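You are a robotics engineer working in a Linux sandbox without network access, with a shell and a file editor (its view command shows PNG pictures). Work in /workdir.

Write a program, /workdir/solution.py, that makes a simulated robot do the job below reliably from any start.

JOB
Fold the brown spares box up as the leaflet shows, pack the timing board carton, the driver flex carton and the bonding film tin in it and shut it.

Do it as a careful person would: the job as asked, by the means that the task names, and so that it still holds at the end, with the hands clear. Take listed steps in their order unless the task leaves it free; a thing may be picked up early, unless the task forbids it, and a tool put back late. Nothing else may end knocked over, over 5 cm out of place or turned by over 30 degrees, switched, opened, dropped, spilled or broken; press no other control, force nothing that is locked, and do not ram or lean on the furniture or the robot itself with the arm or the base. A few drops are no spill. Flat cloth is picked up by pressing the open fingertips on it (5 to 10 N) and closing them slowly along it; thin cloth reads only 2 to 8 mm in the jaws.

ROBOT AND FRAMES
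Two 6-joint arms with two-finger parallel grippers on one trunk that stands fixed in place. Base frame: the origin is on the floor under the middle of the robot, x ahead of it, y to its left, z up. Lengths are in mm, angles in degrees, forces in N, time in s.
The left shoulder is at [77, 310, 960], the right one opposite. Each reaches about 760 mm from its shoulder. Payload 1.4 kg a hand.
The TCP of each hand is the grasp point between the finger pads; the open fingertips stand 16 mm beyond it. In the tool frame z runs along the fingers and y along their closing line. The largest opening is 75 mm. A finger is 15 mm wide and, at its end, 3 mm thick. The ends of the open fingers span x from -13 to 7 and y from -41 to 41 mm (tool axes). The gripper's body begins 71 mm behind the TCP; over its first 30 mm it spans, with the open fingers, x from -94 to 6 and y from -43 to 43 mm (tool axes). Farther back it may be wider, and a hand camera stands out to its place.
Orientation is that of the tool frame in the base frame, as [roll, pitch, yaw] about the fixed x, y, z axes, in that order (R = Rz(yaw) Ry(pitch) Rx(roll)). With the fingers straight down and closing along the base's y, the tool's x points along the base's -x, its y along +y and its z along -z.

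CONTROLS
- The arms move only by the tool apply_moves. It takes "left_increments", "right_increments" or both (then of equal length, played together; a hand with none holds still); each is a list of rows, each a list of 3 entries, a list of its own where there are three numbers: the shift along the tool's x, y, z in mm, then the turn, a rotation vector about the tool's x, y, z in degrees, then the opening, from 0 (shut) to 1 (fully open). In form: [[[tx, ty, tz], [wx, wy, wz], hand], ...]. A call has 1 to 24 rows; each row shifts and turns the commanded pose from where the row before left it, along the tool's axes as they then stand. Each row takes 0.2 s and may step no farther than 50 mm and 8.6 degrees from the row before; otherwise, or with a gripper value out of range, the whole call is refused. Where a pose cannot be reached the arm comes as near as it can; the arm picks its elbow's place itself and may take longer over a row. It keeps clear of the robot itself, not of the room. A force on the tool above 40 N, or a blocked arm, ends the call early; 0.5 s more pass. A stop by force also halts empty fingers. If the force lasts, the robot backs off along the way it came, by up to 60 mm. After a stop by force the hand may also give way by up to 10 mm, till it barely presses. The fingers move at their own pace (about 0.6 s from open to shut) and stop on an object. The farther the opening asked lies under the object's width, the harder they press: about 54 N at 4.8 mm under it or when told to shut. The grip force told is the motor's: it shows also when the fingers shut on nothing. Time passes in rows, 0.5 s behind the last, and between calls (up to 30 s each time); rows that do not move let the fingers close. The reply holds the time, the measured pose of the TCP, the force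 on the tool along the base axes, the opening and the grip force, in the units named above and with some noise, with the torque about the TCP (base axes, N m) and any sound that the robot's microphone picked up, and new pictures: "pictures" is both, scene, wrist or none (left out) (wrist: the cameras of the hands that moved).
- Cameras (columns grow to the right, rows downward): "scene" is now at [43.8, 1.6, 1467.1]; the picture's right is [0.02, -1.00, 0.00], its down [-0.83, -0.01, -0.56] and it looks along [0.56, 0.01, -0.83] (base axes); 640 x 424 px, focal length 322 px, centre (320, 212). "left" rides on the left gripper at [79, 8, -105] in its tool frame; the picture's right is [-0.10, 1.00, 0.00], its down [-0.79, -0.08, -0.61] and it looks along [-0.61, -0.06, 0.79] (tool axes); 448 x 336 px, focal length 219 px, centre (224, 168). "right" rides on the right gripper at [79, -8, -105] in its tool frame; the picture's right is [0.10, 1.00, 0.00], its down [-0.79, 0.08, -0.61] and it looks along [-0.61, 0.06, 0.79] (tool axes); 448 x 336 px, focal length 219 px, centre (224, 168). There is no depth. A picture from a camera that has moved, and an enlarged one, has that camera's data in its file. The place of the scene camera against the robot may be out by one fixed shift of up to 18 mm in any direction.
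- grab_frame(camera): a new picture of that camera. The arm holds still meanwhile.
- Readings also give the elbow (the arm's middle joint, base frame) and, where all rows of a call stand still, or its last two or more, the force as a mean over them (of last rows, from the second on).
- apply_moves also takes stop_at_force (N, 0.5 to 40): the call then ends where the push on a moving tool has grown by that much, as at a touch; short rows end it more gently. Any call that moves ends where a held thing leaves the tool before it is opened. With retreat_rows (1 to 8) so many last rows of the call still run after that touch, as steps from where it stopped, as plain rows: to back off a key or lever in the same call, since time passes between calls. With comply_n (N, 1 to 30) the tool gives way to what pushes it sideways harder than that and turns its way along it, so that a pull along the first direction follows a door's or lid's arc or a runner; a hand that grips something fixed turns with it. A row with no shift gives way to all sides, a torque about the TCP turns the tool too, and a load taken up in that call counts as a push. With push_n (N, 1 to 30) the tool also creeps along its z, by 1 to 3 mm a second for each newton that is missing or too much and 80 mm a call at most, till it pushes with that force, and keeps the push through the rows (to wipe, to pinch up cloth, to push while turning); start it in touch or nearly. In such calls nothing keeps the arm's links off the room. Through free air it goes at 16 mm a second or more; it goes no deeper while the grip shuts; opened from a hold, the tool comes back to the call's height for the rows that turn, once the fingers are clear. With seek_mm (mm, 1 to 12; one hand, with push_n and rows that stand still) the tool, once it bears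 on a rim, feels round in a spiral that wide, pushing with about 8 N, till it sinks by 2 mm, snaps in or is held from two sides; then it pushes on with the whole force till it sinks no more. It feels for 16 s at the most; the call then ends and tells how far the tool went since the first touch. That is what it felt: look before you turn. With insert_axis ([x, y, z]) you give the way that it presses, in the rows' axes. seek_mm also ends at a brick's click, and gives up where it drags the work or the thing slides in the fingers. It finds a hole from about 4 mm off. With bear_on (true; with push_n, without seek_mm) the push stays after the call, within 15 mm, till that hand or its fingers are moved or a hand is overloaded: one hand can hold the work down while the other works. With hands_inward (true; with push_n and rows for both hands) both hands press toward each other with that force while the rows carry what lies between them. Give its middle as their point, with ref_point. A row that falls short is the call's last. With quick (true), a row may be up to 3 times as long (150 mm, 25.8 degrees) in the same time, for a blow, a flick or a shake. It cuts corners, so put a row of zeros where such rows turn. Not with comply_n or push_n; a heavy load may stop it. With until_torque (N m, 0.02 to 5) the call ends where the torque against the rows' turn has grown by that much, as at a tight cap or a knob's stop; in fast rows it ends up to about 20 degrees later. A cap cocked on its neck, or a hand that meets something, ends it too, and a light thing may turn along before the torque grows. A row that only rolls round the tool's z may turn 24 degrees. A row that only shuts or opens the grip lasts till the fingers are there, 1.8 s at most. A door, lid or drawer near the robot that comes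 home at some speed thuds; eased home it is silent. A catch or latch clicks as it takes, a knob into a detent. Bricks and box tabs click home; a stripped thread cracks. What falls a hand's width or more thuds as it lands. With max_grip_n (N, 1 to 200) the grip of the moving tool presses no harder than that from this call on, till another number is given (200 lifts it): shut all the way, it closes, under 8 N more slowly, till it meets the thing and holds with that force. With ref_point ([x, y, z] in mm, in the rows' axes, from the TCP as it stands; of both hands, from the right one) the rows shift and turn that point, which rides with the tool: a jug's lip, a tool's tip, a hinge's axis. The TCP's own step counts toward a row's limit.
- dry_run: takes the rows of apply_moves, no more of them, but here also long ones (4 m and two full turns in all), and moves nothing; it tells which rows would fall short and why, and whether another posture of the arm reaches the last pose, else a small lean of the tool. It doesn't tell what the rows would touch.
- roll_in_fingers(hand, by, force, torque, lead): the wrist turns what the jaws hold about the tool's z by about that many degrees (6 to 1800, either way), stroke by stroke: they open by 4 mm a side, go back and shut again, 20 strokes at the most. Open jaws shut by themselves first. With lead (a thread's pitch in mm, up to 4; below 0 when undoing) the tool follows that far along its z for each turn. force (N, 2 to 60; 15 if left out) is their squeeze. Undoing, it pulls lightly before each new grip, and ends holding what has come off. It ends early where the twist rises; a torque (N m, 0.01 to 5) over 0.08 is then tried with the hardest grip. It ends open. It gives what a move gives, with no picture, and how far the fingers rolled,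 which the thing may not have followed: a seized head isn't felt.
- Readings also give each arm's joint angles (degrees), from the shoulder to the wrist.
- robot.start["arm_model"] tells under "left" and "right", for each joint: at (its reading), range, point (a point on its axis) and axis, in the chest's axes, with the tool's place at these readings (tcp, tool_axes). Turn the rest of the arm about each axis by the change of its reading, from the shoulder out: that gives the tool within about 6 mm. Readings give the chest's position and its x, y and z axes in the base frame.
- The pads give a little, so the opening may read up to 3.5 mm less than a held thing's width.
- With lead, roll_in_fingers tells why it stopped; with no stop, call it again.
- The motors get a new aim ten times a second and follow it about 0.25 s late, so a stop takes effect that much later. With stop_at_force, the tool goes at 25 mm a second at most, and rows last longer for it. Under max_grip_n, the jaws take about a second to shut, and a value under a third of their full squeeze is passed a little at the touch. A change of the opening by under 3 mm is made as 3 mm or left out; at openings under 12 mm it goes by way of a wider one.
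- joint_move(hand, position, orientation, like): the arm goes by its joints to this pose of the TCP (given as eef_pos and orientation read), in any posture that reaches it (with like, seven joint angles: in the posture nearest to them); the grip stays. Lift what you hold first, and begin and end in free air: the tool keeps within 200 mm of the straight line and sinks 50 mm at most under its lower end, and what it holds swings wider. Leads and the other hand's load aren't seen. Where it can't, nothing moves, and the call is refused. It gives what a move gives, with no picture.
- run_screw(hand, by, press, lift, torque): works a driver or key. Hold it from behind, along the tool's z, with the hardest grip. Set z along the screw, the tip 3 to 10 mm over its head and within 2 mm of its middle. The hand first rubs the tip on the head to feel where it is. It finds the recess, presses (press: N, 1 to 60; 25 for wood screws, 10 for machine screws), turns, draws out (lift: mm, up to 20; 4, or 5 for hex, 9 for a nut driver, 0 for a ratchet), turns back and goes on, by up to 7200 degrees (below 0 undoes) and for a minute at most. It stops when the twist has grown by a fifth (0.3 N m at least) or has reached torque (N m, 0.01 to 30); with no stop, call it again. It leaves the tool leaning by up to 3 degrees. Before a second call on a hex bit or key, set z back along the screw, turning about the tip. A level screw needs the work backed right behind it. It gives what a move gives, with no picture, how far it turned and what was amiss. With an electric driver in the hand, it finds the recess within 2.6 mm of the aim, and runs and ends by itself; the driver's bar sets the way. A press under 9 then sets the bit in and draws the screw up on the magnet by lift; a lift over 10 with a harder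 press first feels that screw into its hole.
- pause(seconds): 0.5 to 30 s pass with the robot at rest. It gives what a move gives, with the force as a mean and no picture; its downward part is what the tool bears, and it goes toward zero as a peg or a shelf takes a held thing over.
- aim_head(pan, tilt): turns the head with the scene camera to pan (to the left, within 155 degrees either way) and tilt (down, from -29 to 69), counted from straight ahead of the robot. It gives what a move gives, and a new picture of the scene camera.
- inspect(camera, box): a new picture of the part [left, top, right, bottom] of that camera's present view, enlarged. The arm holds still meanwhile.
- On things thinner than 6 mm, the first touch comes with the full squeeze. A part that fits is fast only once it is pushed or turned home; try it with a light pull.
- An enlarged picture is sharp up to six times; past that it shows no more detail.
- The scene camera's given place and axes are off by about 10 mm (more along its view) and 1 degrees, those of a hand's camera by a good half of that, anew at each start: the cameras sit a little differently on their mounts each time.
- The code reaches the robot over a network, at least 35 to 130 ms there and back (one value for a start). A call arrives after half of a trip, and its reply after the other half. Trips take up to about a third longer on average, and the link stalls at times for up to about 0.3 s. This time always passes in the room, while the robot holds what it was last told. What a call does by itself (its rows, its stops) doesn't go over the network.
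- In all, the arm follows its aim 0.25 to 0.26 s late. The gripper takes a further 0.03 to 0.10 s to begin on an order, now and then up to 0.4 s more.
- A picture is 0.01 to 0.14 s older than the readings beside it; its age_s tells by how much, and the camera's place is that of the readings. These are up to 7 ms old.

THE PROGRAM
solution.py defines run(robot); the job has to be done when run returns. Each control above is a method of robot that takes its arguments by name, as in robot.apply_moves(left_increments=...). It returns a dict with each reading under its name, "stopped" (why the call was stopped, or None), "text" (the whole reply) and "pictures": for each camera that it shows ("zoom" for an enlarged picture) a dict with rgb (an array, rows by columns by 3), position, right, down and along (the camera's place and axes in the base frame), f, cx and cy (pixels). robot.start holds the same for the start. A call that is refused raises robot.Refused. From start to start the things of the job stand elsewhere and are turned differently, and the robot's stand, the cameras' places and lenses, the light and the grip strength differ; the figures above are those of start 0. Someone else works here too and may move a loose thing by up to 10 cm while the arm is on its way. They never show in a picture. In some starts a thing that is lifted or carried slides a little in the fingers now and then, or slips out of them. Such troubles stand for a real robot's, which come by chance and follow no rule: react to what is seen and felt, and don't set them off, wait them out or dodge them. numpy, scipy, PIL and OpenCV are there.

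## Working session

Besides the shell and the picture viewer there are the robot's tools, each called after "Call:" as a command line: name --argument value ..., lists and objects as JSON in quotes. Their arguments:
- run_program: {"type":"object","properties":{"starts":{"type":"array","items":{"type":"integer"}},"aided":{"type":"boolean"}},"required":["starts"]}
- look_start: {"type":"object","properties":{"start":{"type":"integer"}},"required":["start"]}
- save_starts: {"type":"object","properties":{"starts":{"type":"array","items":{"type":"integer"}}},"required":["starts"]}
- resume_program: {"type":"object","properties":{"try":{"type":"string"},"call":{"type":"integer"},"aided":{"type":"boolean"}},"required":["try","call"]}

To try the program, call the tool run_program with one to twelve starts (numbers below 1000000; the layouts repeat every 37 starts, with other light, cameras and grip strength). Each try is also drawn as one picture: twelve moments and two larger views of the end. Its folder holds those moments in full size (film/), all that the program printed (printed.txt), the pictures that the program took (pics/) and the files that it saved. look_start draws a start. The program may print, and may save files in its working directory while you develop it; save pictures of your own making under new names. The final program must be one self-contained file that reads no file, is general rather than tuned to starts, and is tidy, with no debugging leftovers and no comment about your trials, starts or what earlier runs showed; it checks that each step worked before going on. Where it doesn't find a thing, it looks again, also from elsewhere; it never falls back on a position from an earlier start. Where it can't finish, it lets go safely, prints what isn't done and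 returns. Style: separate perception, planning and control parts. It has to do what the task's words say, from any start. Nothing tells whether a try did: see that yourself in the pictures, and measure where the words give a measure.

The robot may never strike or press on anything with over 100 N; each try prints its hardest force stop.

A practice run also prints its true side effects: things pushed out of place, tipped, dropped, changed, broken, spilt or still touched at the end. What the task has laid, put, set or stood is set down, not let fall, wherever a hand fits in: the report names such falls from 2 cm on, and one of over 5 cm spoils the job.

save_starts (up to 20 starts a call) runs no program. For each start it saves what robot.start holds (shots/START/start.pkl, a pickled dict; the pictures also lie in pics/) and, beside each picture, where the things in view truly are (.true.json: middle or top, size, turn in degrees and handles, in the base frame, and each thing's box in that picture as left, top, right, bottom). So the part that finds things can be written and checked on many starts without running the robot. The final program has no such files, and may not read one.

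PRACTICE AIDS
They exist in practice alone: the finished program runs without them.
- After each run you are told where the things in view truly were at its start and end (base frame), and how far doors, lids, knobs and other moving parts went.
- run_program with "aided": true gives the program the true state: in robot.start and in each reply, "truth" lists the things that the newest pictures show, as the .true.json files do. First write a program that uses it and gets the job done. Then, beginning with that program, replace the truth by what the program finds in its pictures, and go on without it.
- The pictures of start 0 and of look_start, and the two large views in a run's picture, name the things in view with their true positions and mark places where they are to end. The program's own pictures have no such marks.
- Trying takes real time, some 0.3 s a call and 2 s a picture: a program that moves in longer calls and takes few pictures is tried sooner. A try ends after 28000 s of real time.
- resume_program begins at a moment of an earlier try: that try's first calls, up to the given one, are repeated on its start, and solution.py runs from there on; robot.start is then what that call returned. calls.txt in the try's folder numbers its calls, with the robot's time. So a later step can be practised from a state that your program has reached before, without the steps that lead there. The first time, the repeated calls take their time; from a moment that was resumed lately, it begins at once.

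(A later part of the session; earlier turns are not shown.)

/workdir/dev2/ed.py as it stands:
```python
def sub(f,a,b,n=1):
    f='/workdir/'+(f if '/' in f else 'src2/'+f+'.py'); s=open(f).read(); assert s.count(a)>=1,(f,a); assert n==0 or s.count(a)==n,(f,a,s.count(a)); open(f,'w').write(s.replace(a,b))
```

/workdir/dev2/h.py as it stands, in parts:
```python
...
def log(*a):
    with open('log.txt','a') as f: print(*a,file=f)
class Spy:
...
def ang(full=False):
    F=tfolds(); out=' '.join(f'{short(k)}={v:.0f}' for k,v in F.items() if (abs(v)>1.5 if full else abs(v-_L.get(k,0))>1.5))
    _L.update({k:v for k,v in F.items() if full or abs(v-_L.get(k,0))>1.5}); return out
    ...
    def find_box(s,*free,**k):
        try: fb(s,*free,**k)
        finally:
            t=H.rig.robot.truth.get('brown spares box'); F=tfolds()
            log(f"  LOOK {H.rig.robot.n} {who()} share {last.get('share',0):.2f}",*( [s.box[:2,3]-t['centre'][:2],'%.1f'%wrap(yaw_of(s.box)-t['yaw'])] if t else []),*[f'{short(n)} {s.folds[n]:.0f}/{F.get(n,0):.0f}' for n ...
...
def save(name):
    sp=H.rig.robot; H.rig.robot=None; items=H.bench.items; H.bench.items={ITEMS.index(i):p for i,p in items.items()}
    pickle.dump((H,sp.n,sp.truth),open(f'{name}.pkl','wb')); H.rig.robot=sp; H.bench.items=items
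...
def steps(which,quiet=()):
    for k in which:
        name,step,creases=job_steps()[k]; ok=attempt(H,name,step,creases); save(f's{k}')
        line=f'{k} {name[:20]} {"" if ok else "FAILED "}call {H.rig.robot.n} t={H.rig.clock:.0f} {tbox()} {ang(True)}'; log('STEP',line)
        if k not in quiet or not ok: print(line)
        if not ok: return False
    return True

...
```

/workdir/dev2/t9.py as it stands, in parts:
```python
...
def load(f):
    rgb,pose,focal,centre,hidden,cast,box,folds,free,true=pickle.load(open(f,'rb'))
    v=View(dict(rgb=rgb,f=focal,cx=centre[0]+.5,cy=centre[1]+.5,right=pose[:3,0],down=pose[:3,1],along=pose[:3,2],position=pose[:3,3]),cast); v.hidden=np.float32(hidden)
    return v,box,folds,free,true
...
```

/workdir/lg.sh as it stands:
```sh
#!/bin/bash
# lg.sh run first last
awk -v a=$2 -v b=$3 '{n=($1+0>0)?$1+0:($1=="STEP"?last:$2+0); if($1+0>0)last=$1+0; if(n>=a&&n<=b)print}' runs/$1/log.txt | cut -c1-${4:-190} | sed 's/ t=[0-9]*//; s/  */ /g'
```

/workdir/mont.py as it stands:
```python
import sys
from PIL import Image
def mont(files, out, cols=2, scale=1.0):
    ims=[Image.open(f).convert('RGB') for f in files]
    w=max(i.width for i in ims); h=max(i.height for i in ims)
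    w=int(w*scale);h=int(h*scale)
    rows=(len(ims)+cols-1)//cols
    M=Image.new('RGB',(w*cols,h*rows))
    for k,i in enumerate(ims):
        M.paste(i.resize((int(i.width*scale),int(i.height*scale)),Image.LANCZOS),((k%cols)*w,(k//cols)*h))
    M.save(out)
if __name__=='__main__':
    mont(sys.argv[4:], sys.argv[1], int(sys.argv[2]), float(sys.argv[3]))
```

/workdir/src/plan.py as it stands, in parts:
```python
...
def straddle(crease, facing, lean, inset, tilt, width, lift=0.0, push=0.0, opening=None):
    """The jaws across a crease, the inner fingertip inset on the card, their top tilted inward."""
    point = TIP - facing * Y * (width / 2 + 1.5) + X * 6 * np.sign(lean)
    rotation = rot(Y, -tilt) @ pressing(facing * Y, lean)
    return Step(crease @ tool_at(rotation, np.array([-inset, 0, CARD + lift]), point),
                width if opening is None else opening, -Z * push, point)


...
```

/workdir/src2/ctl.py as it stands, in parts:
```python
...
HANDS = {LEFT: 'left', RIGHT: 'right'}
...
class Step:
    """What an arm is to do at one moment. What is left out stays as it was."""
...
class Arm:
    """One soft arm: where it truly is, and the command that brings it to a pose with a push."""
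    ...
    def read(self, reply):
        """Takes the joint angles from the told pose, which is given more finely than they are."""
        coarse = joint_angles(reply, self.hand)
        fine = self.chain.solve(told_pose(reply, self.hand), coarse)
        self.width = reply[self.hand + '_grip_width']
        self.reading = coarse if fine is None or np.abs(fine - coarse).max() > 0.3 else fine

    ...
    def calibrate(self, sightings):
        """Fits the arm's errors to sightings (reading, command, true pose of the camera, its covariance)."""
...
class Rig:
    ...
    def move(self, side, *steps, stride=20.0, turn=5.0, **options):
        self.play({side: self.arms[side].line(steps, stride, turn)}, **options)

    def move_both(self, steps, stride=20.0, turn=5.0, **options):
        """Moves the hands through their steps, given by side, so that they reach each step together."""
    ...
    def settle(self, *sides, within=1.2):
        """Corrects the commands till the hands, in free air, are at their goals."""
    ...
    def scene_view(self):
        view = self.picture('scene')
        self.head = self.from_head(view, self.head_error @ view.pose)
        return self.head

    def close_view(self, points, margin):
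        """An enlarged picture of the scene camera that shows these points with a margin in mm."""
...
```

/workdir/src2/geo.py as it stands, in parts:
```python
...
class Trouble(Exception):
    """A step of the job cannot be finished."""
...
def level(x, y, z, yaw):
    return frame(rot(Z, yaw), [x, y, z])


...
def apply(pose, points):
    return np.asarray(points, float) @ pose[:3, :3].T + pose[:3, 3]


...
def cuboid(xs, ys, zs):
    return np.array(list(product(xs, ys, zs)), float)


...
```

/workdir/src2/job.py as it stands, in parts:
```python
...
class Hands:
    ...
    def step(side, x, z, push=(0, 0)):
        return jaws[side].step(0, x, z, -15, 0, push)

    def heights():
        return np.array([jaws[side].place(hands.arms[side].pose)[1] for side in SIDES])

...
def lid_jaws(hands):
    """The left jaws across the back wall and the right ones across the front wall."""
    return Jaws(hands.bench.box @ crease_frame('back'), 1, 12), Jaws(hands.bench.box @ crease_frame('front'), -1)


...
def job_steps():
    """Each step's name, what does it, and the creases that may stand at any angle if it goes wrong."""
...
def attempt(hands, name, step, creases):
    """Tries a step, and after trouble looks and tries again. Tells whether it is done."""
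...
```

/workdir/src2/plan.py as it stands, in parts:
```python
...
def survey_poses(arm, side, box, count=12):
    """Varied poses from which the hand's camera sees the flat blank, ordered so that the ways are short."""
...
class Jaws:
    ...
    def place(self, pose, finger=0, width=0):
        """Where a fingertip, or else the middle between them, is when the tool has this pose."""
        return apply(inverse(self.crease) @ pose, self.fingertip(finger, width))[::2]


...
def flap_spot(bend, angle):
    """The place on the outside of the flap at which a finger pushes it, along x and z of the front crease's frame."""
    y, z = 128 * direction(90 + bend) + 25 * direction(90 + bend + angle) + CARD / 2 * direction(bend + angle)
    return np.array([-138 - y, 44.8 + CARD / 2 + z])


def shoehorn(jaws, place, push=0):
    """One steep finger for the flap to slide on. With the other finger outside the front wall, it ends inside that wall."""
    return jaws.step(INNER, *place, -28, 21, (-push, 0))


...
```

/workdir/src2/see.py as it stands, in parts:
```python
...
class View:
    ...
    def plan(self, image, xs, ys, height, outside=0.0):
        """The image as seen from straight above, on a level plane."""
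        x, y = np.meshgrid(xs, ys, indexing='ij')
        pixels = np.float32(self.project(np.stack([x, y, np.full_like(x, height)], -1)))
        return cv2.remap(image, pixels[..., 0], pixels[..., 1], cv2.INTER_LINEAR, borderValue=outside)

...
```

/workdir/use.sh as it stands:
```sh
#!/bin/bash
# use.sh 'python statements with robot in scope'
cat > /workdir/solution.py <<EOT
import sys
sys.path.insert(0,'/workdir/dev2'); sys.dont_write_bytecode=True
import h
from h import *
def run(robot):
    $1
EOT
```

```bash
cd /workdir; grep -E "STEP [5-7]|set_sides|fold_side|prise" runs/071_start17/log.txt | sed 's/ t=[0-9]*//; s/  */ /g' | awk '/STEP 6/{s=1} s' | cut -c1-200 | head -70
```

```text
STEP 6 fold the right side call 188 (377,5,-92) Ls=69 Rs=69
189 set_sides:216 (377,5,-92) |l [-127 -1 59] miss[2 -1 -1] F[-0 1 -1] w0.0 |r [128 -1 57] miss[-0 -1 -3] F[-0 1 -1] w0.0
191 set_sides:217 (377,5,-92) |l [-123 -1 31] miss[1 -1 -1] F[-0 -2 -2] w0.0 |r [126 -1 29] miss[2 -1 -3] F[-1 -0 1] w0.0
192 set_sides:218 (377,5,-92) |l [-125 -2 28] miss[-1 -2 -4] F[-1 -0 1] w0.0 |r [125 -3 30] miss[1 -3 -2] F[-0 -1 1] w0.0
193 set_sides:218 (377,5,-92) |l [-126 -5 31] miss[-1 -5 -1] F[0 0 0] w0.0 |r [126 -1 31] miss[1 -1 -1] F[-0 1 0] w0.0
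194 set_sides:218 (377,5,-92) |l [-124 1 33] miss[0 1 1] F[-1 -1 1] w0.0
195 set_sides:219 Ls=81 Rs=125 (385,29,-93) |l [-39 5 31] miss[27 5 4] F[1 2 -2] w0.0 |r [41 8 32] miss[-25 8 5] F[-2 2 -0] w0.0
196 set_sides:223 Ls=71 Rs=71 (390,67,-95) |l [-48 3 2] miss[16 3 -22] F[1 1 -0] w0.0 |r [49 3 1] miss[-15 3 -23] F[1 1 0] w0.0
197 set_sides:223 (390,67,-95) |l [-46 2 3] miss[19 2 -21] F[1 1 -0] w0.0 |r [48 3 3] miss[-16 3 -21] F[-1 0 1] w0.0
198 set_sides:223 (390,67,-95) |l [-41 1 7] miss[23 1 -17] F[-0 -0 1] w0.0 |r [43 3 8] miss[-21 3 -16] F[-0 -0 1] w0.0
199 set_sides:223 (390,67,-95) |l [-40 3 11] miss[25 3 -13] F[1 -0 1] w0.0 |r [40 5 12] miss[-24 5 -12] F[-0 0 0] w0.0
200 set_sides:223 (390,67,-95) |l [-39 3 11] miss[25 3 -13] F[-1 -1 2] w0.0 |r [40 5 12] miss[-24 5 -12] F[-0 -0 -0] w0.0
201 set_sides:223 (390,67,-95) |l [-39 3 11] miss[25 3 -13] F[0 0 0] w0.0 |r [40 5 12] miss[-24 5 -12] F[-0 0 1] w0.0
202 set_sides:223 (390,67,-95) |l [-39 3 11] miss[25 3 -13] F[1 -0 1] w0.0 |r [40 5 12] miss[-25 5 -12] F[-0 -1 0] w0.0
203 set_sides:223 (390,67,-95) |l [-39 3 11] miss[25 3 -13] F[0 -0 1] w0.0 |r [40 5 12] miss[-25 5 -12] F[-0 -0 1] w0.0
204 set_sides:223 (390,67,-95) |l [-39 4 12] miss[25 4 -12] F[-0 -0 1] w0.0 |r [40 6 13] miss[-25 6 -11] F[-0 1 2] w0.0
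205 set_sides:223 (390,67,-95) |l [-39 4 12] miss[25 4 -12] F[0 -0 0] w0.0 |r [40 6 13] miss[-25 6 -11] F[-0 0 0] w0.0
206 set_sides:223 (390,67,-95) |l [-39 4 12] miss[26 4 -12] F[-1 -0 1] w0.0 |r [39 6 13] miss[-25 6 -11] F[-0 -0 -0] w0.0
207 set_sides:223 (390,67,-95) |l [-39 4 12] miss[25 4 -12] F[-0 0 -0] w0.0 |r [39 6 13] miss[-25 6 -11] F[1 -0 1] w0.0
208 set_sides:223 (390,67,-95) |l [-39 4 12] miss[26 4 -12] F[1 -0 1] w0.0 |r [39 6 13] miss[-25 6 -11] F[0 -0 0] w0.0
209 set_sides:226 (390,67,-95) |l [-111 -3 65] miss[1 -3 0] F[-0 1 1] w0.0 |r [109 -1 65] miss[-3 -1 0] F[1 0 1] w0.0
210 set_sides:228 (390,67,-95) |l [-431 -124 206] miss[-2 1 2] F[1 -1 0] w0.0 |r [452 -100 203] miss[2 0 -1] F[-1 -1 -2] w0.0
 LOOK 212 set_sides:228 share 0.48 [-4.8 -5.3] 2.4 Ls -23/71 Rs 96/71
215 set_sides:216 (390,67,-95) |l [-129 -1 61] miss[-0 -1 1] F[1 -0 -1] w0.0 |r [127 -4 55] miss[-1 -4 -5] F[-2 0 -0] w0.0
217 set_sides:217 (390,67,-95) |l [-125 -1 31] miss[-1 -1 -1] F[-0 -1 -1] w0.0 |r [124 -2 27] miss[-0 -2 -5] F[-0 1 -0] w0.0
218 set_sides:218 (390,67,-95) |r [125 -3 28] miss[0 -3 -4] F[0 -1 1] w0.0
219 set_sides:218 (390,67,-95) |r [125 -2 30] miss[0 -2 -2] F[0 1 1] w0.0
220 set_sides:218 (390,67,-95) |r [124 0 33] miss[-0 0 1] F[0 -0 1] w0.0
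221 set_sides:219 Ls=79 (392,9,-92) |l [-39 0 28] miss[27 0 1] F[-0 2 -0] w0.0 |r [34 6 35] miss[-32 6 8] F[-2 2 0] w0.0
222 set_sides:223 Ls=71 (392,5,-92) |l [-48 -4 1] miss[17 -4 -23] F[0 -0 0] w0.0 |r [51 2 2] miss[-13 2 -22] F[0 -1 -2] w0.0
223 set_sides:223 (392,5,-92) |l [-47 -4 1] miss[18 -4 -23] F[-1 1 1] w0.0 |r [50 1 3] miss[-15 1 -21] F[-1 0 -0] w0.0
224 set_sides:223 (392,5,-92) |l [-44 -7 4] miss[21 -7 -20] F[-1 0 1] w0.0 |r [41 3 10] miss[-23 3 -14] F[0 -0 0] w0.0
225 set_sides:223 (392,5,-92) |l [-42 -5 7] miss[22 -5 -17] F[-0 0 0] w0.0 |r [39 5 14] miss[-26 5 -10] F[-0 -0 1] w0.0
226 set_sides:223 (392,5,-92) |l [-42 -5 7] miss[22 -5 -17] F[1 -1 0] w0.0 |r [39 5 14] miss[-26 5 -10] F[0 -1 1] w0.0
227 set_sides:223 (392,5,-92) |l [-42 -5 7] miss[23 -5 -17] F[0 -1 0] w0.0 |r [38 5 14] miss[-26 5 -10] F[-0 -0 2] w0.0
228 set_sides:223 (392,5,-92) |l [-42 -4 8] miss[23 -4 -16] F[-0 -1 0] w0.0 |r [38 5 15] miss[-26 5 -9] F[0 0 0] w0.0
229 set_sides:223 (392,5,-92) |l [-42 -4 8] miss[23 -4 -16] F[-0 -1 1] w0.0 |r [38 5 15] miss[-26 5 -9] F[0 -1 0] w0.0
230 set_sides:223 (392,5,-92) |l [-41 -4 8] miss[23 -4 -16] F[-0 1 -0] w0.0 |r [38 5 15] miss[-27 5 -9] F[1 0 2] w0.0
231 set_sides:223 (392,5,-92) |l [-41 -4 8] miss[23 -4 -16] F[0 -0 1] w0.0 |r [38 5 15] miss[-27 5 -9] F[-0 -1 0] w0.0
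232 set_sides:223 (392,5,-92) |l [-41 -4 8] miss[23 -4 -16] F[-0 -0 0] w0.0 |r [37 5 15] miss[-27 5 -9] F[-1 -1 2] w0.0
233 set_sides:223 (392,5,-92) |l [-41 -4 8] miss[23 -4 -16] F[1 0 0] w0.0 |r [37 5 15] miss[-27 5 -9] F[0 0 1] w0.0
234 set_sides:223 (392,5,-92) |l [-41 -4 8] miss[23 -4 -16] F[1 -0 1] w0.0 |r [37 5 15] miss[-27 5 -9] F[-0 -1 0] w0.0
235 set_sides:226 (392,5,-92) |l [-110 -4 64] miss[3 -4 -1] F[-0 -0 -1] w0.0 |r [111 -3 65] miss[-1 -3 -0] F[-0 -0 0] w0.0
236 set_sides:228 (392,5,-92) |l [-357 -155 208] miss[1 2 4] F[2 -0 0] w0.0 |r [519 -84 204] miss[1 -1 0] F[-0 -1 -0] w0.0
 LOOK 238 set_sides:228 share 0.76 [-5.3 2.9] 0.5 Ls 72/71 Rs 71/71
241 set_sides:216 (392,5,-92) |l [-129 -1 60] miss[-0 -1 -0] F[0 0 -1] w0.0 |r [127 -2 58] miss[-1 -2 -2] F[-1 2 -0] w0.0
243 set_sides:217 (392,5,-92) |l [-126 -1 30] miss[-1 -1 -2] F[-0 0 -1] w0.0 |r [124 -2 30] miss[-0 -2 -2] F[-1 -0 -2] w0.0
244 set_sides:218 (392,5,-92) |l [-125 -2 31] miss[-0 -2 -1] F[-0 2 0] w0.0 |r [123 -2 30] miss[-2 -2 -2] F[-0 -1 1] w0.0
245 set_sides:218 (392,5,-92) |l [-124 -2 31] miss[1 -2 -1] F[-0 -2 1] w0.0 |r [124 -2 31] miss[-0 -2 -1] F[1 -2 1] w0.0
246 set_sides:218 (392,5,-92) |r [125 -2 31] miss[0 -2 -1] F[-0 0 2] w0.0
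247 set_sides:219 Lbe=-3 Ls=138 Rbe=-3 Rs=138 Lfe=-3 Rfe=-3 (396,4,-92) |l [-55 0 28] miss[11 0 1] F[7 2 -3] w0.0 |r [57 4 28] miss[-9 4 1] F[-7 2 -4] w0.0
248 set_sides:223 Lbe=-12 Ls=143 Rbe=-12 Rs=143 Lfe=-12 Rfe=-12 (396,4,-92) |l [-53 1 25] miss[12 1 1] F[4 2 -11] w0.0 |r [55 5 26] miss[-10 5 2] F[-5 2 -12] w0.0
249 set_sides:223 Lbe=-19 Ls=145 Rbe=-19 Rs=145 Lfe=-19 Rfe=-19 (396,4,-92) |l [-52 1 24] miss[13 1 -0] F[4 2 -12] w0.0 |r [53 5 24] miss[-11 5 0] F[-4 2 -13] w0.1
250 set_sides:223 Lbe=-23 Rbe=-24 Lfe=-23 Rfe=-23 (396,4,-92) |l [-51 1 23] miss[14 1 -1] F[3 1 -11] w0.0 |r [53 5 23] miss[-12 5 -1] F[-4 2 -11] w0.1
251 set_sides:223 Lbe=-25 Ls=147 Rbe=-26 Rs=147 Lfe=-25 Rfe=-25 (396,4,-92) |l [-50 0 22] miss[14 0 -2] F[4 2 -9] w0.0 |r [53 5 23] miss[-12 5 -1] F[-4 0 -8] w0.0
252 set_sides:223 (396,4,-92) |l [-51 1 22] miss[14 1 -2] F[5 1 -6] w0.0 |r [53 5 23] miss[-12 5 -1] F[-5 2 -5] w0.0
253 set_sides:223 (396,4,-92) |l [-51 0 23] miss[14 0 -1] F[4 2 -3] w0.0 |r [53 5 23] miss[-12 5 -1] F[-5 0 -4] w0.0
254 set_sides:223 (396,4,-92) |l [-51 0 23] miss[14 0 -1] F[5 2 -4] w0.0 |r [53 5 23] miss[-12 5 -1] F[-5 0 -5] w0.0
255 set_sides:223 (396,4,-92) |l [-51 1 23] miss[14 1 -1] F[4 2 -4] w0.0 |r [53 5 23] miss[-12 5 -1] F[-5 1 -4] w0.0
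256 set_sides:223 (396,4,-92) |l [-51 1 23] miss[14 1 -1] F[6 1 -4] w0.0 |r [53 5 23] miss[-12 5 -1] F[-5 0 -4] w0.0
257 set_sides:223 (396,4,-92) |l [-51 1 23] miss[14 1 -1] F[5 1 -4] w0.0 |r [53 5 23] miss[-12 5 -1] F[-5 1 -4] w0.0
258 set_sides:223 (396,4,-92) |l [-51 1 23] miss[14 1 -1] F[5 2 -4] w0.0 |r [53 5 23] miss[-12 5 -1] F[-6 1 -4] w0.0
259 set_sides:223 (396,4,-92) |l [-51 1 23] miss[14 1 -1] F[5 2 -4] w0.0 |r [53 5 23] miss[-12 5 -1] F[-6 0 -4] w0.0
260 set_sides:223 (396,4,-92) |l [-51 1 23] miss[14 1 -1] F[5 1 -5] w0.0 |r [53 5 23] miss[-12 5 -1] F[-4 1 -5] w0.0
261 set_sides:226 Lbe=-12 Ls=88 Rbe=-12 Rs=88 Lfe=-11 Rfe=-12 (396,4,-92) |l [-109 -4 65] miss[4 -4 -0] F[0 0 1] w0.0 |r [110 -3 65] miss[-3 -3 -0] F[1 -1 2] w0.0
262 set_sides:228 (396,4,-92) |l [-430 -140 204] miss[-1 -1 -0] F[-0 -1 -1] w0.0 |r [452 -114 206] miss[1 2 2] F[1 -1 -0] w0.0
 LOOK 264 set_sides:228 share 0.98 [-5.6 2.8] 0.5 Ls 88/88 Rs 88/88
STEP 7 set the sides uprigh call 264 (396,4,-92) Lbe=-12 Ls=88 Rbe=-12 Rs=88 Lfe=-11 Rfe=-12
```

```bash
cd /workdir/dev2; python3 - <<'E'
from ed import sub
sub('plan','''    for _ in range(800):
''','''    for spread in np.linspace(0, 1, 2000):      # the middle of the blank first, then its outer parts too
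''')
sub('plan','''spot = apply(box, [chance.uniform(-70, 70), chance.uniform(-80, 60), 0])''','''spot = apply(box, [chance.uniform(-70, 70) * (1 + spread), chance.uniform(-80, 60 + 200 * spread), 0])''')
sub('job','''    rig.move_both({side: [step(side, 38, 32)] for side in SIDES})
    rig.settle(*SIDES, within=2)
    rig.move_both({side: [step(side, 22, 32, (-1, 0)), step(side, 4, 33, (-4, 0)), step(side, -20, 27, (-7, -3))]
                   for side in SIDES}, stride=8)
    first, forces, end = heights(), np.full(2, 13.0), rig.clock + 18
    while rig.clock < end:
        rig.move_both({side: [step(side, -22, 24, (-6, -force)), Step(), Step(), Step()] for side, force in zip(SIDES, forces)})
        sunk = first - heights()
        forces = np.clip(forces + 1.5 * (sunk < 3.5) - 4 * (sunk > 4.2), 4, 20)
''','''    rig.move_both({side: [step(side, 38, 29)] for side in SIDES})
    rig.settle(*SIDES, within=2)
    rig.move_both({side: [step(side, 22, 29, (-1, 0)), step(side, 4, 30, (-4, 0)), step(side, -19, 24, (-6.5, -3))]
                   for side in SIDES}, stride=8)
    first, forces, end = places()[1], np.full(2, 14.0), rig.clock + 18
    while rig.clock < end:
        if places()[0].min() < -42:
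            raise Trouble('a finger has slipped over its side')
        rig.move_both({side: [step(side, -21, 21, (-6, -force)), Step(), Step(), Step()] for side, force in zip(SIDES, forces)})
        sunk = first - places()[1]
        forces = np.clip(forces + 1.5 * (sunk < 3.2) - 4 * (sunk > 3.9), 4, 22)
''')
sub('job','''    def heights():
        return np.array([jaws[side].place(hands.arms[side].pose)[1] for side in SIDES])
''','''    def places():
        return np.transpose([jaws[side].place(hands.arms[side].pose) for side in SIDES])
''')
sub('job','step(side, -18, 27, (-4, -2)), step(side, 14, 34)','step(side, -17, 25, (-4, -2)), step(side, 14, 32)')
E
cat > t10.py <<'E'
import sys,pickle,json,glob,time; sys.path.insert(0,'/workdir/src2'); sys.dont_write_bytecode=True
from job import *
for s in range(20):
    st=pickle.load(open(f'/workdir/shots/{s}/start.pkl','rb'))
    tr=json.load(open(glob.glob(f'/workdir/shots/{s}/pics/*scene*.true.json')[0]))
    tr=tr if isinstance(tr,list) else tr['things']
    t=[x for x in tr if x['name']=='brown spares box'][0]
    box=level(*t['centre'][:2],740,t['yaw']); out=[]
    for side,h in HANDS.items():
        arm=Arm(st,h); t0=time.process_time()
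        try:
            ps=survey_poses(arm,side,box); out.append('%s ok %.1fs'%(h,time.process_time()-t0))
        except Trouble as e: out.append(h+' FAIL')
    print(s,np.round(t['centre'][:2]),round(t['yaw']),*out)
E
python3 t10.py
```

```text
0 [442.  23.] -69 left ok 1.8s right ok 2.5s
1 [379. -12.] -109 left ok 1.5s right ok 1.4s
2 [317. 114.] -81 left ok 0.3s right ok 2.6s
3 [407. 166.] -100 left ok 0.4s right ok 4.9s
4 [348. 131.] -126 left ok 0.3s right ok 2.9s
5 [351.  27.] -99 left ok 0.8s right ok 1.5s
6 [489. 118.] -54 left ok 1.5s right ok 5.2s
7 [457.  12.] 97 left ok 0.9s right ok 1.6s
8 [494. 120.] 98 left ok 0.7s right ok 4.2s
9 [358.  32.] -69 left ok 0.8s right ok 1.6s
10 [398.  56.] -127 left ok 0.8s right ok 1.8s
11 [467.  71.] -112 left ok 1.4s right ok 3.8s
12 [407.  56.] -94 left ok 0.8s right ok 2.3s
13 [482.  83.] -76 left ok 1.6s right ok 5.1s
14 [464.  73.] -88 left ok 1.4s right ok 4.2s
15 [364.  15.] -115 left ok 1.1s right ok 1.4s
16 [416. 112.] -110 left ok 0.6s right ok 3.3s
17 [458.  55.] 93 left ok 0.7s right ok 2.1s
18 [490. 150.] -57 left ok 1.3s right ok 5.4s
19 [382.  76.] -124 left ok 0.5s right ok 2.1s
```

```bash
cd /workdir/dev2; cat > t10.py <<'E'
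import sys,pickle,json,glob,time; sys.path.insert(0,'/workdir/src2'); sys.dont_write_bytecode=True
import plan
from job import *
st=pickle.load(open(f'/workdir/shots/8/start.pkl','rb'))
cnt=[0]; e0=plan.ease
def e(*a):
    r=e0(*a); cnt[0]+=r>6; return r
plan.ease=e
for x,y,yaw in ((494,120,98),(510,180,98),(510,180,70),(510,180,120),(510,180,-125),(510,180,-55),(510,180,-90),(510,-40,90),(490,150,-57),(310,170,-125),(310,-30,-55)):
    box=level(x,y,740,yaw); out=[]
    for side,h in HANDS.items():
        arm=Arm(st,h); t0=time.process_time(); cnt[0]=0
        try:
            ps=survey_poses(arm,side,box); out.append('%s ok %d %.1fs'%(h,cnt[0],time.process_time()-t0))
        except Trouble as ee: out.append(h+' FAIL %d'%cnt[0])
    print(x,y,yaw,*out)
E
python3 t10.py; cat ../src2/bench.py; grep -n "def locate_camera" -A42 ../src2/see.py
```

```text
494 120 98 left ok 60 0.7s right ok 60 4.1s
510 180 98 left ok 60 0.7s right ok 25 4.9s
510 180 70 left ok 60 0.8s right ok 18 5.3s
510 180 120 left ok 60 0.8s right ok 35 4.6s
510 180 -125 left ok 60 1.2s right ok 13 5.3s
510 180 -55 left ok 60 1.3s right FAIL 11
510 180 -90 left ok 60 1.4s right FAIL 10
510 -40 90 left ok 60 2.6s right ok 60 2.0s
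490 150 -57 left ok 60 1.3s right ok 20 5.6s
310 170 -125 left ok 60 0.3s right ok 60 3.7s
310 -30 -55 left ok 60 1.0s right ok 60 0.6s
from ctl import *

# =============================================================================
# What is known of the things on the table
# =============================================================================

BENCH_HEIGHT = 740.0    # a first guess; the blank's size in the pictures corrects it


class Bench:
    def __init__(self, rig):
        self.rig = rig
        self.box = level(400, 0, BENCH_HEIGHT, 0)
        self.folds = dict(FLAT)
        self.items = {}             # the pose of each item when it was last seen
        self.room = None
        self.last_card = None       # where the card's colour was when the box was last found

    @property
    def table(self):
        return self.box[2, 3]

    def obstacles(self, but=None):
        """Points on the edges of the box and of the items."""
        return np.vstack([panel_edges(self.box, self.folds)]
                         + [apply(pose, item.points) for item, pose in self.items.items() if item is not but])

    def find_blank(self):
        """Finds the flat blank and, from it, the table's plane. Turns the head if need be."""
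        for pan in (None, 0, 25, -25):
            if pan is not None:
                self.rig.turn_head(pan, 58)
            self.rig.head_error = np.eye(4)
            view = self.rig.scene_view()
            seen = search_box(view, self.box, FLAT, range(0, 360, 3))
            for each in (view, self.rig.close_view(apply(seen, RIM), 30)):
                camera, _, fitting = locate_camera(each, seen, (8, 5, 3, 2, 2))
                seen = each.pose @ inverse(camera) @ seen
            if fitting > 0.4 * len(RIM):
                self.box = level(*seen[:3, 3], yaw_of(seen))
                self.rig.head_error = self.box @ inverse(seen)
                return
        raise Trouble('the flat box is nowhere to be seen')

    def take_bearings(self):
        """Ties the frame to the arms' true feet, and finds the free part of the table."""
        feet = [apply(arm.mount, arm.chain.points[0]) - arm.chain.points[0] for arm in self.rig.arms.values()]
        correction = shift(-np.mean(feet, axis=0))
        self.rig.shift_world(correction)
        self.box = correction @ self.box
        self.room = Room(self.rig.head, self.table)

    def find_box(self, *free, turn=60):
        """Finds the box, turned by this much at most, and measures the free creases."""
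        view = self.rig.scene_view()
        self.box, self.folds = self.measure_box(view, free, turn)
        self.last_card = view.card

    def measure_box(self, view, free, turn):
        box, folds = self.box, self.folds
        for _ in range(2 if free else 1):
            folds = search_folds(view, box, folds, free)
            box = search_box(view, box, folds, range(-turn, turn + 1, 3))
        close = self.rig.close_view(np.vstack(panel_corners(box, folds)), 35)
        box, folds, share = locate_box(close, box, folds, free)
        if share < 0.35:
            raise Trouble('the box does not look as it should')
        return box, folds

    def box_has_moved(self):
        """Whether card shows, near the box, where there was none, and the box then proves to lie elsewhere."""
        view = self.rig.scene_view()
        near = ndimage.distance_transform_edt(view.silhouette(self.box, self.folds) == 0)
        new = ndimage.distance_transform_edt(self.last_card == 0) > 2.5
        if (view.card * (new & (near > 2.5) & (near < 40))).sum() < 60:
            return False
        return not is_near(self.box, self.measure_box(view, (), 30)[0], 5, 2)

    def resting_place(self, place):
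        """The place, at the height of the table or of the box's floor, whichever lies there."""
        inside = (np.abs(apply(inverse(self.box), place)[:2]) < PANELS['base'].outline.max(0)).all()
        return np.r_[place[:2], self.table + CARD * inside]

    def find_item(self, item):
        """Finds the item with the scene camera, among the places that have its colour."""
        for place in item_candidates(self.rig.head, item, self.table):
            near = self.resting_place(place)
            if self.spot_item(self.rig.close_view(near[None], 85), item, near):
                return True
        return False

    def spot_item(self, view, item, near):
        pose = locate_item(view, item, near)
        if pose is not None:
            self.items[item] = pose
        return pose is not None

    def is_packed(self, item):
        """Whether the item, when last seen, lay in its place in the box."""
        offsets = [apart(self.items[item], berth) for berth in item.berths(self.box)]
        return any(distance < 10 and (item.round or turn < 12) for distance, turn in offsets)
147:def locate_camera(view, box, reaches=(30, 20, 12, 8, 5, 3, 2, 2)):
148-    """The true pose of the camera from the flat blank in its picture, its covariance, and how many points fit."""
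149-    camera = inverse(box) @ view.pose
150-    for reach in reaches:
151-        pixels = view.project(RIM, camera)
152-        normals = across(pixels, view.project(RIM + RIM_TANGENTS, camera))
153-        normals *= np.sign((normals * (view.project(RIM + RIM_NORMALS, camera) - pixels)).sum(1))[:, None]
154-        ends, found = card_ends(view, pixels, normals, reach)
155-        found &= ~(RIM_SLITS & (reach > 3))
156-        if found.sum() < 15:
157-            return view.pose, None, 0
158-        twist, information, misses = fit_ends(lambda change: view.project(RIM[found], camera @ nudge(change)),
159-                                              ends[found], normals[found], [1, 1, 1, 9, 9, 9], reach)
160-        camera = camera @ nudge(twist)
161-    return box @ camera, np.linalg.inv(information), int((misses < 1).sum())
162-
163-
164-def fit_box(view, box, folds, free, reaches):
165-    """The box's pose and the free creases' angles that fit its outline to the picture; and the share that fits."""
166-    def changed(change):
167-        return box @ level(*change[:2], 0, change[2]), {**folds, **{
168-            name: folds[name] + angle for name, angle in zip(free, change[3:])}}
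169-
170-    for reach in reaches:
171-        mask = view.silhouette(box, folds)
172-        pixels = view.project(panel_edges(box, folds))
173-        normals = across(pixels, view.project(panel_edges(box, folds, 1.0)))
174-        normals *= np.where(sample(mask, pixels + 4 * normals, 1) < 0.5, 1, -1)[:, None]
175-        outer = (sample(mask, pixels + 1.4 * normals, 1) < 0.5) & (sample(mask, pixels + 6 * normals, 1) < 0.5)
176-        outer &= sample(view.hidden, pixels, 1) < 0.1
177-        ends, found = card_ends(view, pixels, normals, reach)
178-        found &= outer
179-        if found.sum() < 15:
180-            return box, folds, 0.0
181-        change, _, misses = fit_ends(lambda change: view.project(panel_edges(*changed(change))[found]),
182-                                     ends[found], normals[found], [1, 1, 4] + [300] * len(free), reach)
183-        box, folds = changed(change)
184-    return box, folds, float((misses < 2.5).sum() / outer.sum())
185-
186-
187-def locate_box(view, box, folds, free):
188-    """As fit_box, from a rough pose and with no good guess of the free creases' angles."""
189-    box, folds, _ = fit_box(view, box, search_folds(view, box, folds, free), (), (16, 12, 8, 5))
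```

```bash
cd /workdir/dev2; python3 - <<'E'
from ed import sub
sub('plan','''        if len(postures) == 5 * count:
            break
    if len(postures) < count:
''','''        if len(postures) == 60:
            break
    if len(postures) < 5:
''')
sub('plan','def survey_poses(arm, side, box, count=12):','def survey_poses(arm, side, box):')
sub('plan','    while len(chosen) < count:\n','    while len(chosen) < min(12, len(postures) / 4):\n')
sub('ctl','''        self.read(start)
''','''        self.sightings = 0                  # from how many these errors are known
        self.read(start)
''')
sub('job','''def calibrate(hands, side):
    """Learns an arm's errors from pictures of the flat blank that its hand takes in varied postures."""
    arm, box, sightings = hands.arms[side], hands.bench.box, []
''','''def calibrate(hands, side, least):
    """Learns an arm's errors from pictures of the flat blank that its hand takes in varied postures."""
    arm, box, sightings = hands.arms[side], hands.bench.box, []
    if arm.sightings >= 9:
        return
''')
sub('job','len(sightings) < 7 or','len(sightings) < least or')
sub('job','''        raise Trouble('the pictures of the blank do not agree')
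''','''        raise Trouble('the pictures of the blank do not agree')
    arm.sightings = len(sightings)
''')
sub('job','''partial(calibrate, side=side), []) for side in SIDES]
''','''partial(calibrate, side=side, least=2), []) for side in SIDES]
''')
sub('job','''              ('draw the blank into place', draw_into_place, [])]
''','''              ('draw the blank into place', draw_into_place, [])]
    steps += [(f'calibrate the {HANDS[side]} arm fully', partial(calibrate, side=side, least=7), []) for side in SIDES]
''')
E
python3 - <<'E'
s=open('h.py').read()
s=s.replace("name,step,creases=job_steps()[k]; ok=attempt(H,name,step,creases); save(f's{k}')",
"JS=job_steps(); ok=True\n        for name,step,creases in (JS[4:7] if k==4 else [JS[k if k<4 else k+2]]): ok=ok and attempt(H,name,step,creases)\n        save(f's{k}')")
open('h.py','w').write(s)
E
cat > ../dev2/x1.py <<'E'
import h
from h import *
def tuck(hands, straddle):
    rig, bench, ajar = hands.rig, hands.bench, 62
    rig.move_both({LEFT: [straddle(ajar, 3.5, 0)], RIGHT: [shoehorn(lid_jaws(hands)[1], (40, 120))]})
    bench.folds.update(back=90, lid=ajar)
    bench.find_box('lid', 'flap', turn=15)
    front, bend, rest = lid_jaws(hands)[1], bench.folds['lid'], min(bench.folds['flap'], 80)
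    horn = partial(shoehorn, front)
    rig.move(RIGHT, horn(flap_spot(bend, rest) + (6, 18)), stride=12)
    rig.settle(RIGHT, within=2)
    way = [(ajar, 3.5, flap_spot(bend, angle) + (2, 0), push) for angle, push in np.linspace((rest, 0), (100, 4.5), 5)]
    way += [(70, 5, (-15, 62), 5), (74, 6, (-14, 50), 5), (76, 7, (-17, 48), 8)]
    for angle,on_lid,place,push in way:
        rig.move_both({LEFT:[straddle(angle, on_lid, 0.55 * push)],RIGHT:[horn(place,push)]},stride=6)
        v=rig.scene_view(); c=rig.close_view(apply(bench.box,cuboid((-86,86),(-100,80),(0,130))),10); cv2.imwrite(f'x_{rig.robot.n}.jpg',c.rgb[...,::-1])
        log('   ',ang(True))
    raise Trouble('stop')
job.tuck_flap=tuck; job.TRIES=1; Hands.back_off=lambda s:None
E
cd ..; ./use.sh 'H=begin(robot,"071_start15/s14"); import x1; steps([15])'
```

```text
(no output)
```

Call:
resume_program --try "071_start15" --call 406 --aided true

```text
start 15: the program ran to its end; ended at 791 s after 52 calls; force stops 0; side effects: spares back is still touched; spares lid is still touched; spares flap is still touched; picture: runs/074_start15/film.png
truly, at the start (base frame, mm): brown spares box middle [364.0, 15.0, 741.0], turned -115.0 degrees; timing board carton middle [358.0, 327.0, 749.0], turned 93.0 degrees; brown spares box inside top [365.0, 15.0, 743.0], turned -115.0 degrees; driver flex carton middle [248.0, -142.0, 749.0], turned -71.0 degrees; bonding film tin middle [378.0, -175.0, 749.0], turned -90.0 degrees; brown spares box left front ear middle [324.0, 154.0, 741.0], turned to -0.0 degrees (shut 90.0, open 0.0); brown spares box left side middle [410.0, 114.0, 741.0], turned to 0.0 degrees (shut 90.0, open 0.0); brown spares box front wall middle [280.0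, 54.0, 741.0], turned to -0.0 degrees (shut 90.0, open 0.0); brown spares box wall top middle [257.0, 65.0, 741.0], turned to -0.0 degrees (shut 90.0, open 0.0); brown spares box inner wall middle [234.0, 76.0, 741.0], turned to 0.0 degrees (shut 90.0, open 0.0); brown spares box left back ear middle [492.0, 76.0, 741.0], turned to 0.0 degrees (shut 90.0, open 0.0); brown spares box right side middle [318.0, -84.0, 741.0], turned to 0.0 degrees (shut 90.0, open 0.0); brown spares box right front ear middle [232.0, -44.0, 741.0], turned to -0.0 degrees (shut 90.0, open 0.0); brown spares box right back ear middle [400.0, -122.0, 741.0], turned to 0.0 degrees (shut 90.0, open 0.0); brown spares box back wall middle [447.0, -23.0, 741.0], turned to -0.0 degrees (shut 90.0, open 0.0); brown spares box left lid wing middle [569.0, 29.0, 741.0], turned to 0.0 degrees (shut 90.0, open 0.0)
truly, at the end (base frame, mm): brown spares box middle [417.0, -69.0, 741.0], turned 0.0 degrees; timing board carton middle [373.0, -62.0, 752.0], turned 91.0 degrees; brown spares box inside top [417.0, -67.0, 743.0], turned 0.0 degrees; bonding film tin middle [452.0, -94.0, 752.0], turned -35.0 degrees; brown spares box lid flap middle [417.0, -129.0, 805.0], turned to 75.8 degrees (shut 90.0, open 0.0); brown spares box wall top middle [417.0, -135.0, 787.0], turned to 84.0 degrees (shut 90.0, open 0.0); brown spares box lid middle [417.0, -58.0, 804.0], turned to 78.9 degrees (shut 90.0, open 0.0); brown spares box back wall middle [417.0, 2.0, 764.0], turned to 85.4 degrees (shut 90.0, open 0.0); brown spares box front wall middle [417.0, -139.0, 764.0], turned to 89.3 degrees (shut 90.0, open 0.0); brown spares box inner wall middle [417.0, -131.0, 765.0], turned to 95.1 degrees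 (shut 90.0, open 0.0); brown spares box left back ear middle [356.0, -3.0, 764.0], turned to 89.2 degrees (shut 90.0, open 0.0); brown spares box right back ear middle [478.0, -3.0, 764.0], turned to 89.2 degrees (shut 90.0, open 0.0); brown spares box right front ear middle [475.0, -135.0, 764.0], turned to 89.6 degrees (shut 90.0, open 0.0); brown spares box left front ear middle [359.0, -135.0, 764.0], turned to 89.6 degrees (shut 90.0, open 0.0); brown spares box left lid wing middle [335.0, -65.0, 788.0], turned to 89.6 degrees (shut 90.0, open 0.0); brown spares box right lid wing middle [499.0, -66.0, 788.0], turned to 89.2 degrees (shut 90.0, open 0.0)
truly, parts that move: brown spares box left front ear turns from 90 (shut) to 0 (open) degrees: -0 at the start, -34.4 to 160.7 on the way, 89.6 at the end; brown spares box left side turns from 90 (shut) to 0 (open) degrees: 0 at the start, 0 to 149.8 on the way, 89.2 at the end; brown spares box front wall turns from 90 (shut) to 0 (open) degrees: -0 at the start, -0 to 90.6 on the way, 89.3 at the end; brown spares box wall top turns from 90 (shut) to 0 (open) degrees: -0 at the start, -0 to 89.3 on the way, 84 at the end; brown spares box inner wall turns from 90 (shut) to 0 (open) degrees: 0 at the start, 0 to 110.7 on the way, 95.1 at the end; brown spares box left back ear turns from 90 (shut) to 0 (open) degrees: 0 at the start, -35 to 140.1 on the way, 89.2 at the end; brown spares box right side turns from 90 (shut) to 0 (open) degrees: 0 at the start, 0 to 146.5 on the way, 89.1 at the end; brown spares box right front ear turns from 90 (shut) to 0 (open) degrees: -0 at the start, -24.1 to 160.4 on the way, 89.6 at the end
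While trying to shut the box: stop.
15 shut the box FAILED call 458 t=791 (417,-69,0) Lfe=90 Ls=89 front=89 top=84 inner=95 Lbe=89 Rs=89 Rfe=90 Rbe=89 back=85 Lw=90 Rw=89 lid=79 flap=76
```

```bash
cd /workdir; ./lg.sh 074_start15 420 470 215 | cut -c1-215; grep -A1 "tuck" runs/074_start15/log.txt | grep -v tuck | cut -c1-200; ls runs/074_start15/x_*; python3 mont.py tmp/m.png 4 0.6 runs/074_start15/x_*.jpg
```

```text
420 swing_lid_over:604 (413,-69,-1,tilt 1) |l [-3 248 45] miss[-3 -0 -1] F[-0 -1 -1] w0.0
421 swing_lid_over:606 (413,-70,-1,tilt 1) |l [-4 168 34] miss[-4 1 -4] F[1 1 0] w0.0
422 swing_lid_over:607 Lbe=90 back=91 lid=13 (416,-76,-1,tilt 1) |l [-3 53 96] miss[-3 -1 -3] F[1 -3 -2] w0.0
423 swing_lid_over:610 (415,-77,-1,tilt 1) |l [-5 51 95] miss[-5 -3 -4] F[-0 -2 -1] w64.6
424 swing_lid_over:612 top=84 lid=17 (417,-70,-1,tilt 1) |r [0 -72 33] miss[0 -1 -3] F[2 3 -0] w25.0
425 swing_lid_over:613 lid=52 (417,-70,-1) |l [-3 29 76] miss[-3 1 -6] F[0 -2 -2] w61.6 |r [-0 -72 32] miss[-0 -1 -4] F[1 3 -0] w25.0
426 swing_lid_over:615 (417,-70,-1) |r [-1 -104 53] miss[-1 -0 -2] F[1 -1 0] w24.8
427 tuck:5 lid=61 (417,-73,-1) |l [-3 22 69] miss[-3 1 -5] F[3 -2 -3] w61.7 |r [-0 -112 119] miss[-0 -3 -1] F[1 1 1] w21.8
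 LOOK 429 tuck:7 share 0.86 [6.5 8.1] 1.6 lid 62/61 flap 50/50
430 tuck:10 (417,-73,-1) |r [-2 -75 112] miss[-2 -1 -4] F[3 -0 1] w21.8
431 tuck:11 (417,-73,-1) |r [4 -75 114] miss[4 -1 -1] F[2 -1 -0] w21.8
432 tuck:11 (417,-73,-1) |r [-0 -75 113] miss[-0 -1 -2] F[-2 1 1] w21.8
433 tuck:11 (417,-73,-1) |r [-2 -74 113] miss[-2 0 -2] F[-1 -0 2] w21.8
434 tuck:11 (417,-73,-1) |r [-1 -76 114] miss[-1 -2 -1] F[-1 -1 1] w21.8
435 tuck:15 (417,-73,-1) |l [-7 26 69] miss[-3 1 -5] F[1 -1 -3] w61.7 |r [-1 -72 97] miss[-1 -2 0] F[0 -0 -1] w21.8
438 tuck:15 flap=54 (417,-73,-1) |l [-7 33 63] miss[-3 0 -5] F[-0 -1 -2] w61.6 |r [0 -68 93] miss[0 -1 1] F[-0 0 -1] w21.8
441 tuck:15 lid=65 flap=62 (417,-73,-1) |l [-7 38 59] miss[-4 -0 -5] F[1 -1 -1] w61.6 |r [-0 -64 90] miss[-0 0 2] F[1 2 -1] w21.8
444 tuck:15 back=86 lid=70 flap=64 (417,-72,-1) |l [-8 41 55] miss[-4 -1 -6] F[2 -2 -2] w61.6 |r [0 -58 88] miss[0 2 3] F[0 3 -1] w21.7
447 tuck:15 back=84 lid=73 flap=67 (417,-72,-1) |l [-8 45 52] miss[-4 -0 -6] F[-1 -2 -1] w61.7 |r [-0 -55 86] miss[-0 0 4] F[-0 4 -2] w21.6
450 tuck:15 lid=79 flap=76 (417,-69,0) |l [-8 43 50] miss[-5 2 -6] F[0 -4 -4] w61.4 |r [1 -56 69] miss[1 -2 7] F[-0 7 -6] w21.5
453 tuck:15 (417,-69,0) |l [-8 40 53] miss[-5 3 -2] F[2 -6 -7] w61.4 |r [0 -56 69] miss[0 -1 19] F[1 7 -9] w21.6
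456 tuck:15 (417,-69,0) |l [-8 44 52] miss[-5 3 -0] F[3 -9 -9] w59.8 |r [0 -55 68] miss[0 -3 20] F[1 12 -9] w21.2
STEP 15 shut the box FAILED call 458 (417,-69,0) Lfe=90 Ls=89 front=89 top=84 inner=95 Lbe=89 Rs=89 Rfe=90 Rbe=89 back=85 Lw=90 Rw=89 lid=79 flap=76
    Lfe=90 Ls=89 front=89 top=84 inner=95 Lbe=90 Rs=89 Rfe=90 Rbe=90 back=90 Lw=90 Rw=89 lid=62 flap=50
    Lfe=90 Ls=89 front=89 top=84 inner=95 Lbe=90 Rs=89 Rfe=90 Rbe=90 back=90 Lw=90 Rw=89 lid=62 flap=54
    Lfe=90 Ls=89 front=89 top=84 inner=95 Lbe=90 Rs=89 Rfe=90 Rbe=90 back=90 Lw=90 Rw=89 lid=65 flap=62
    Lfe=90 Ls=89 front=89 top=84 inner=95 Lbe=89 Rs=89 Rfe=90 Rbe=90 back=86 Lw=90 Rw=89 lid=70 flap=64
    Lfe=90 Ls=89 front=89 top=84 inner=95 Lbe=89 Rs=89 Rfe=90 Rbe=89 back=84 Lw=90 Rw=89 lid=73 flap=67
    Lfe=90 Ls=89 front=89 top=84 inner=95 Lbe=89 Rs=89 Rfe=90 Rbe=89 back=86 Lw=90 Rw=89 lid=79 flap=76
    Lfe=90 Ls=89 front=89 top=84 inner=95 Lbe=89 Rs=89 Rfe=90 Rbe=89 back=86 Lw=90 Rw=89 lid=79 flap=76
    Lfe=90 Ls=89 front=89 top=84 inner=95 Lbe=89 Rs=89 Rfe=90 Rbe=89 back=85 Lw=90 Rw=89 lid=79 flap=76
runs/074_start15/x_437.jpg
runs/074_start15/x_440.jpg
runs/074_start15/x_443.jpg
runs/074_start15/x_446.jpg
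runs/074_start15/x_449.jpg
runs/074_start15/x_452.jpg
runs/074_start15/x_455.jpg
runs/074_start15/x_458.jpg
```

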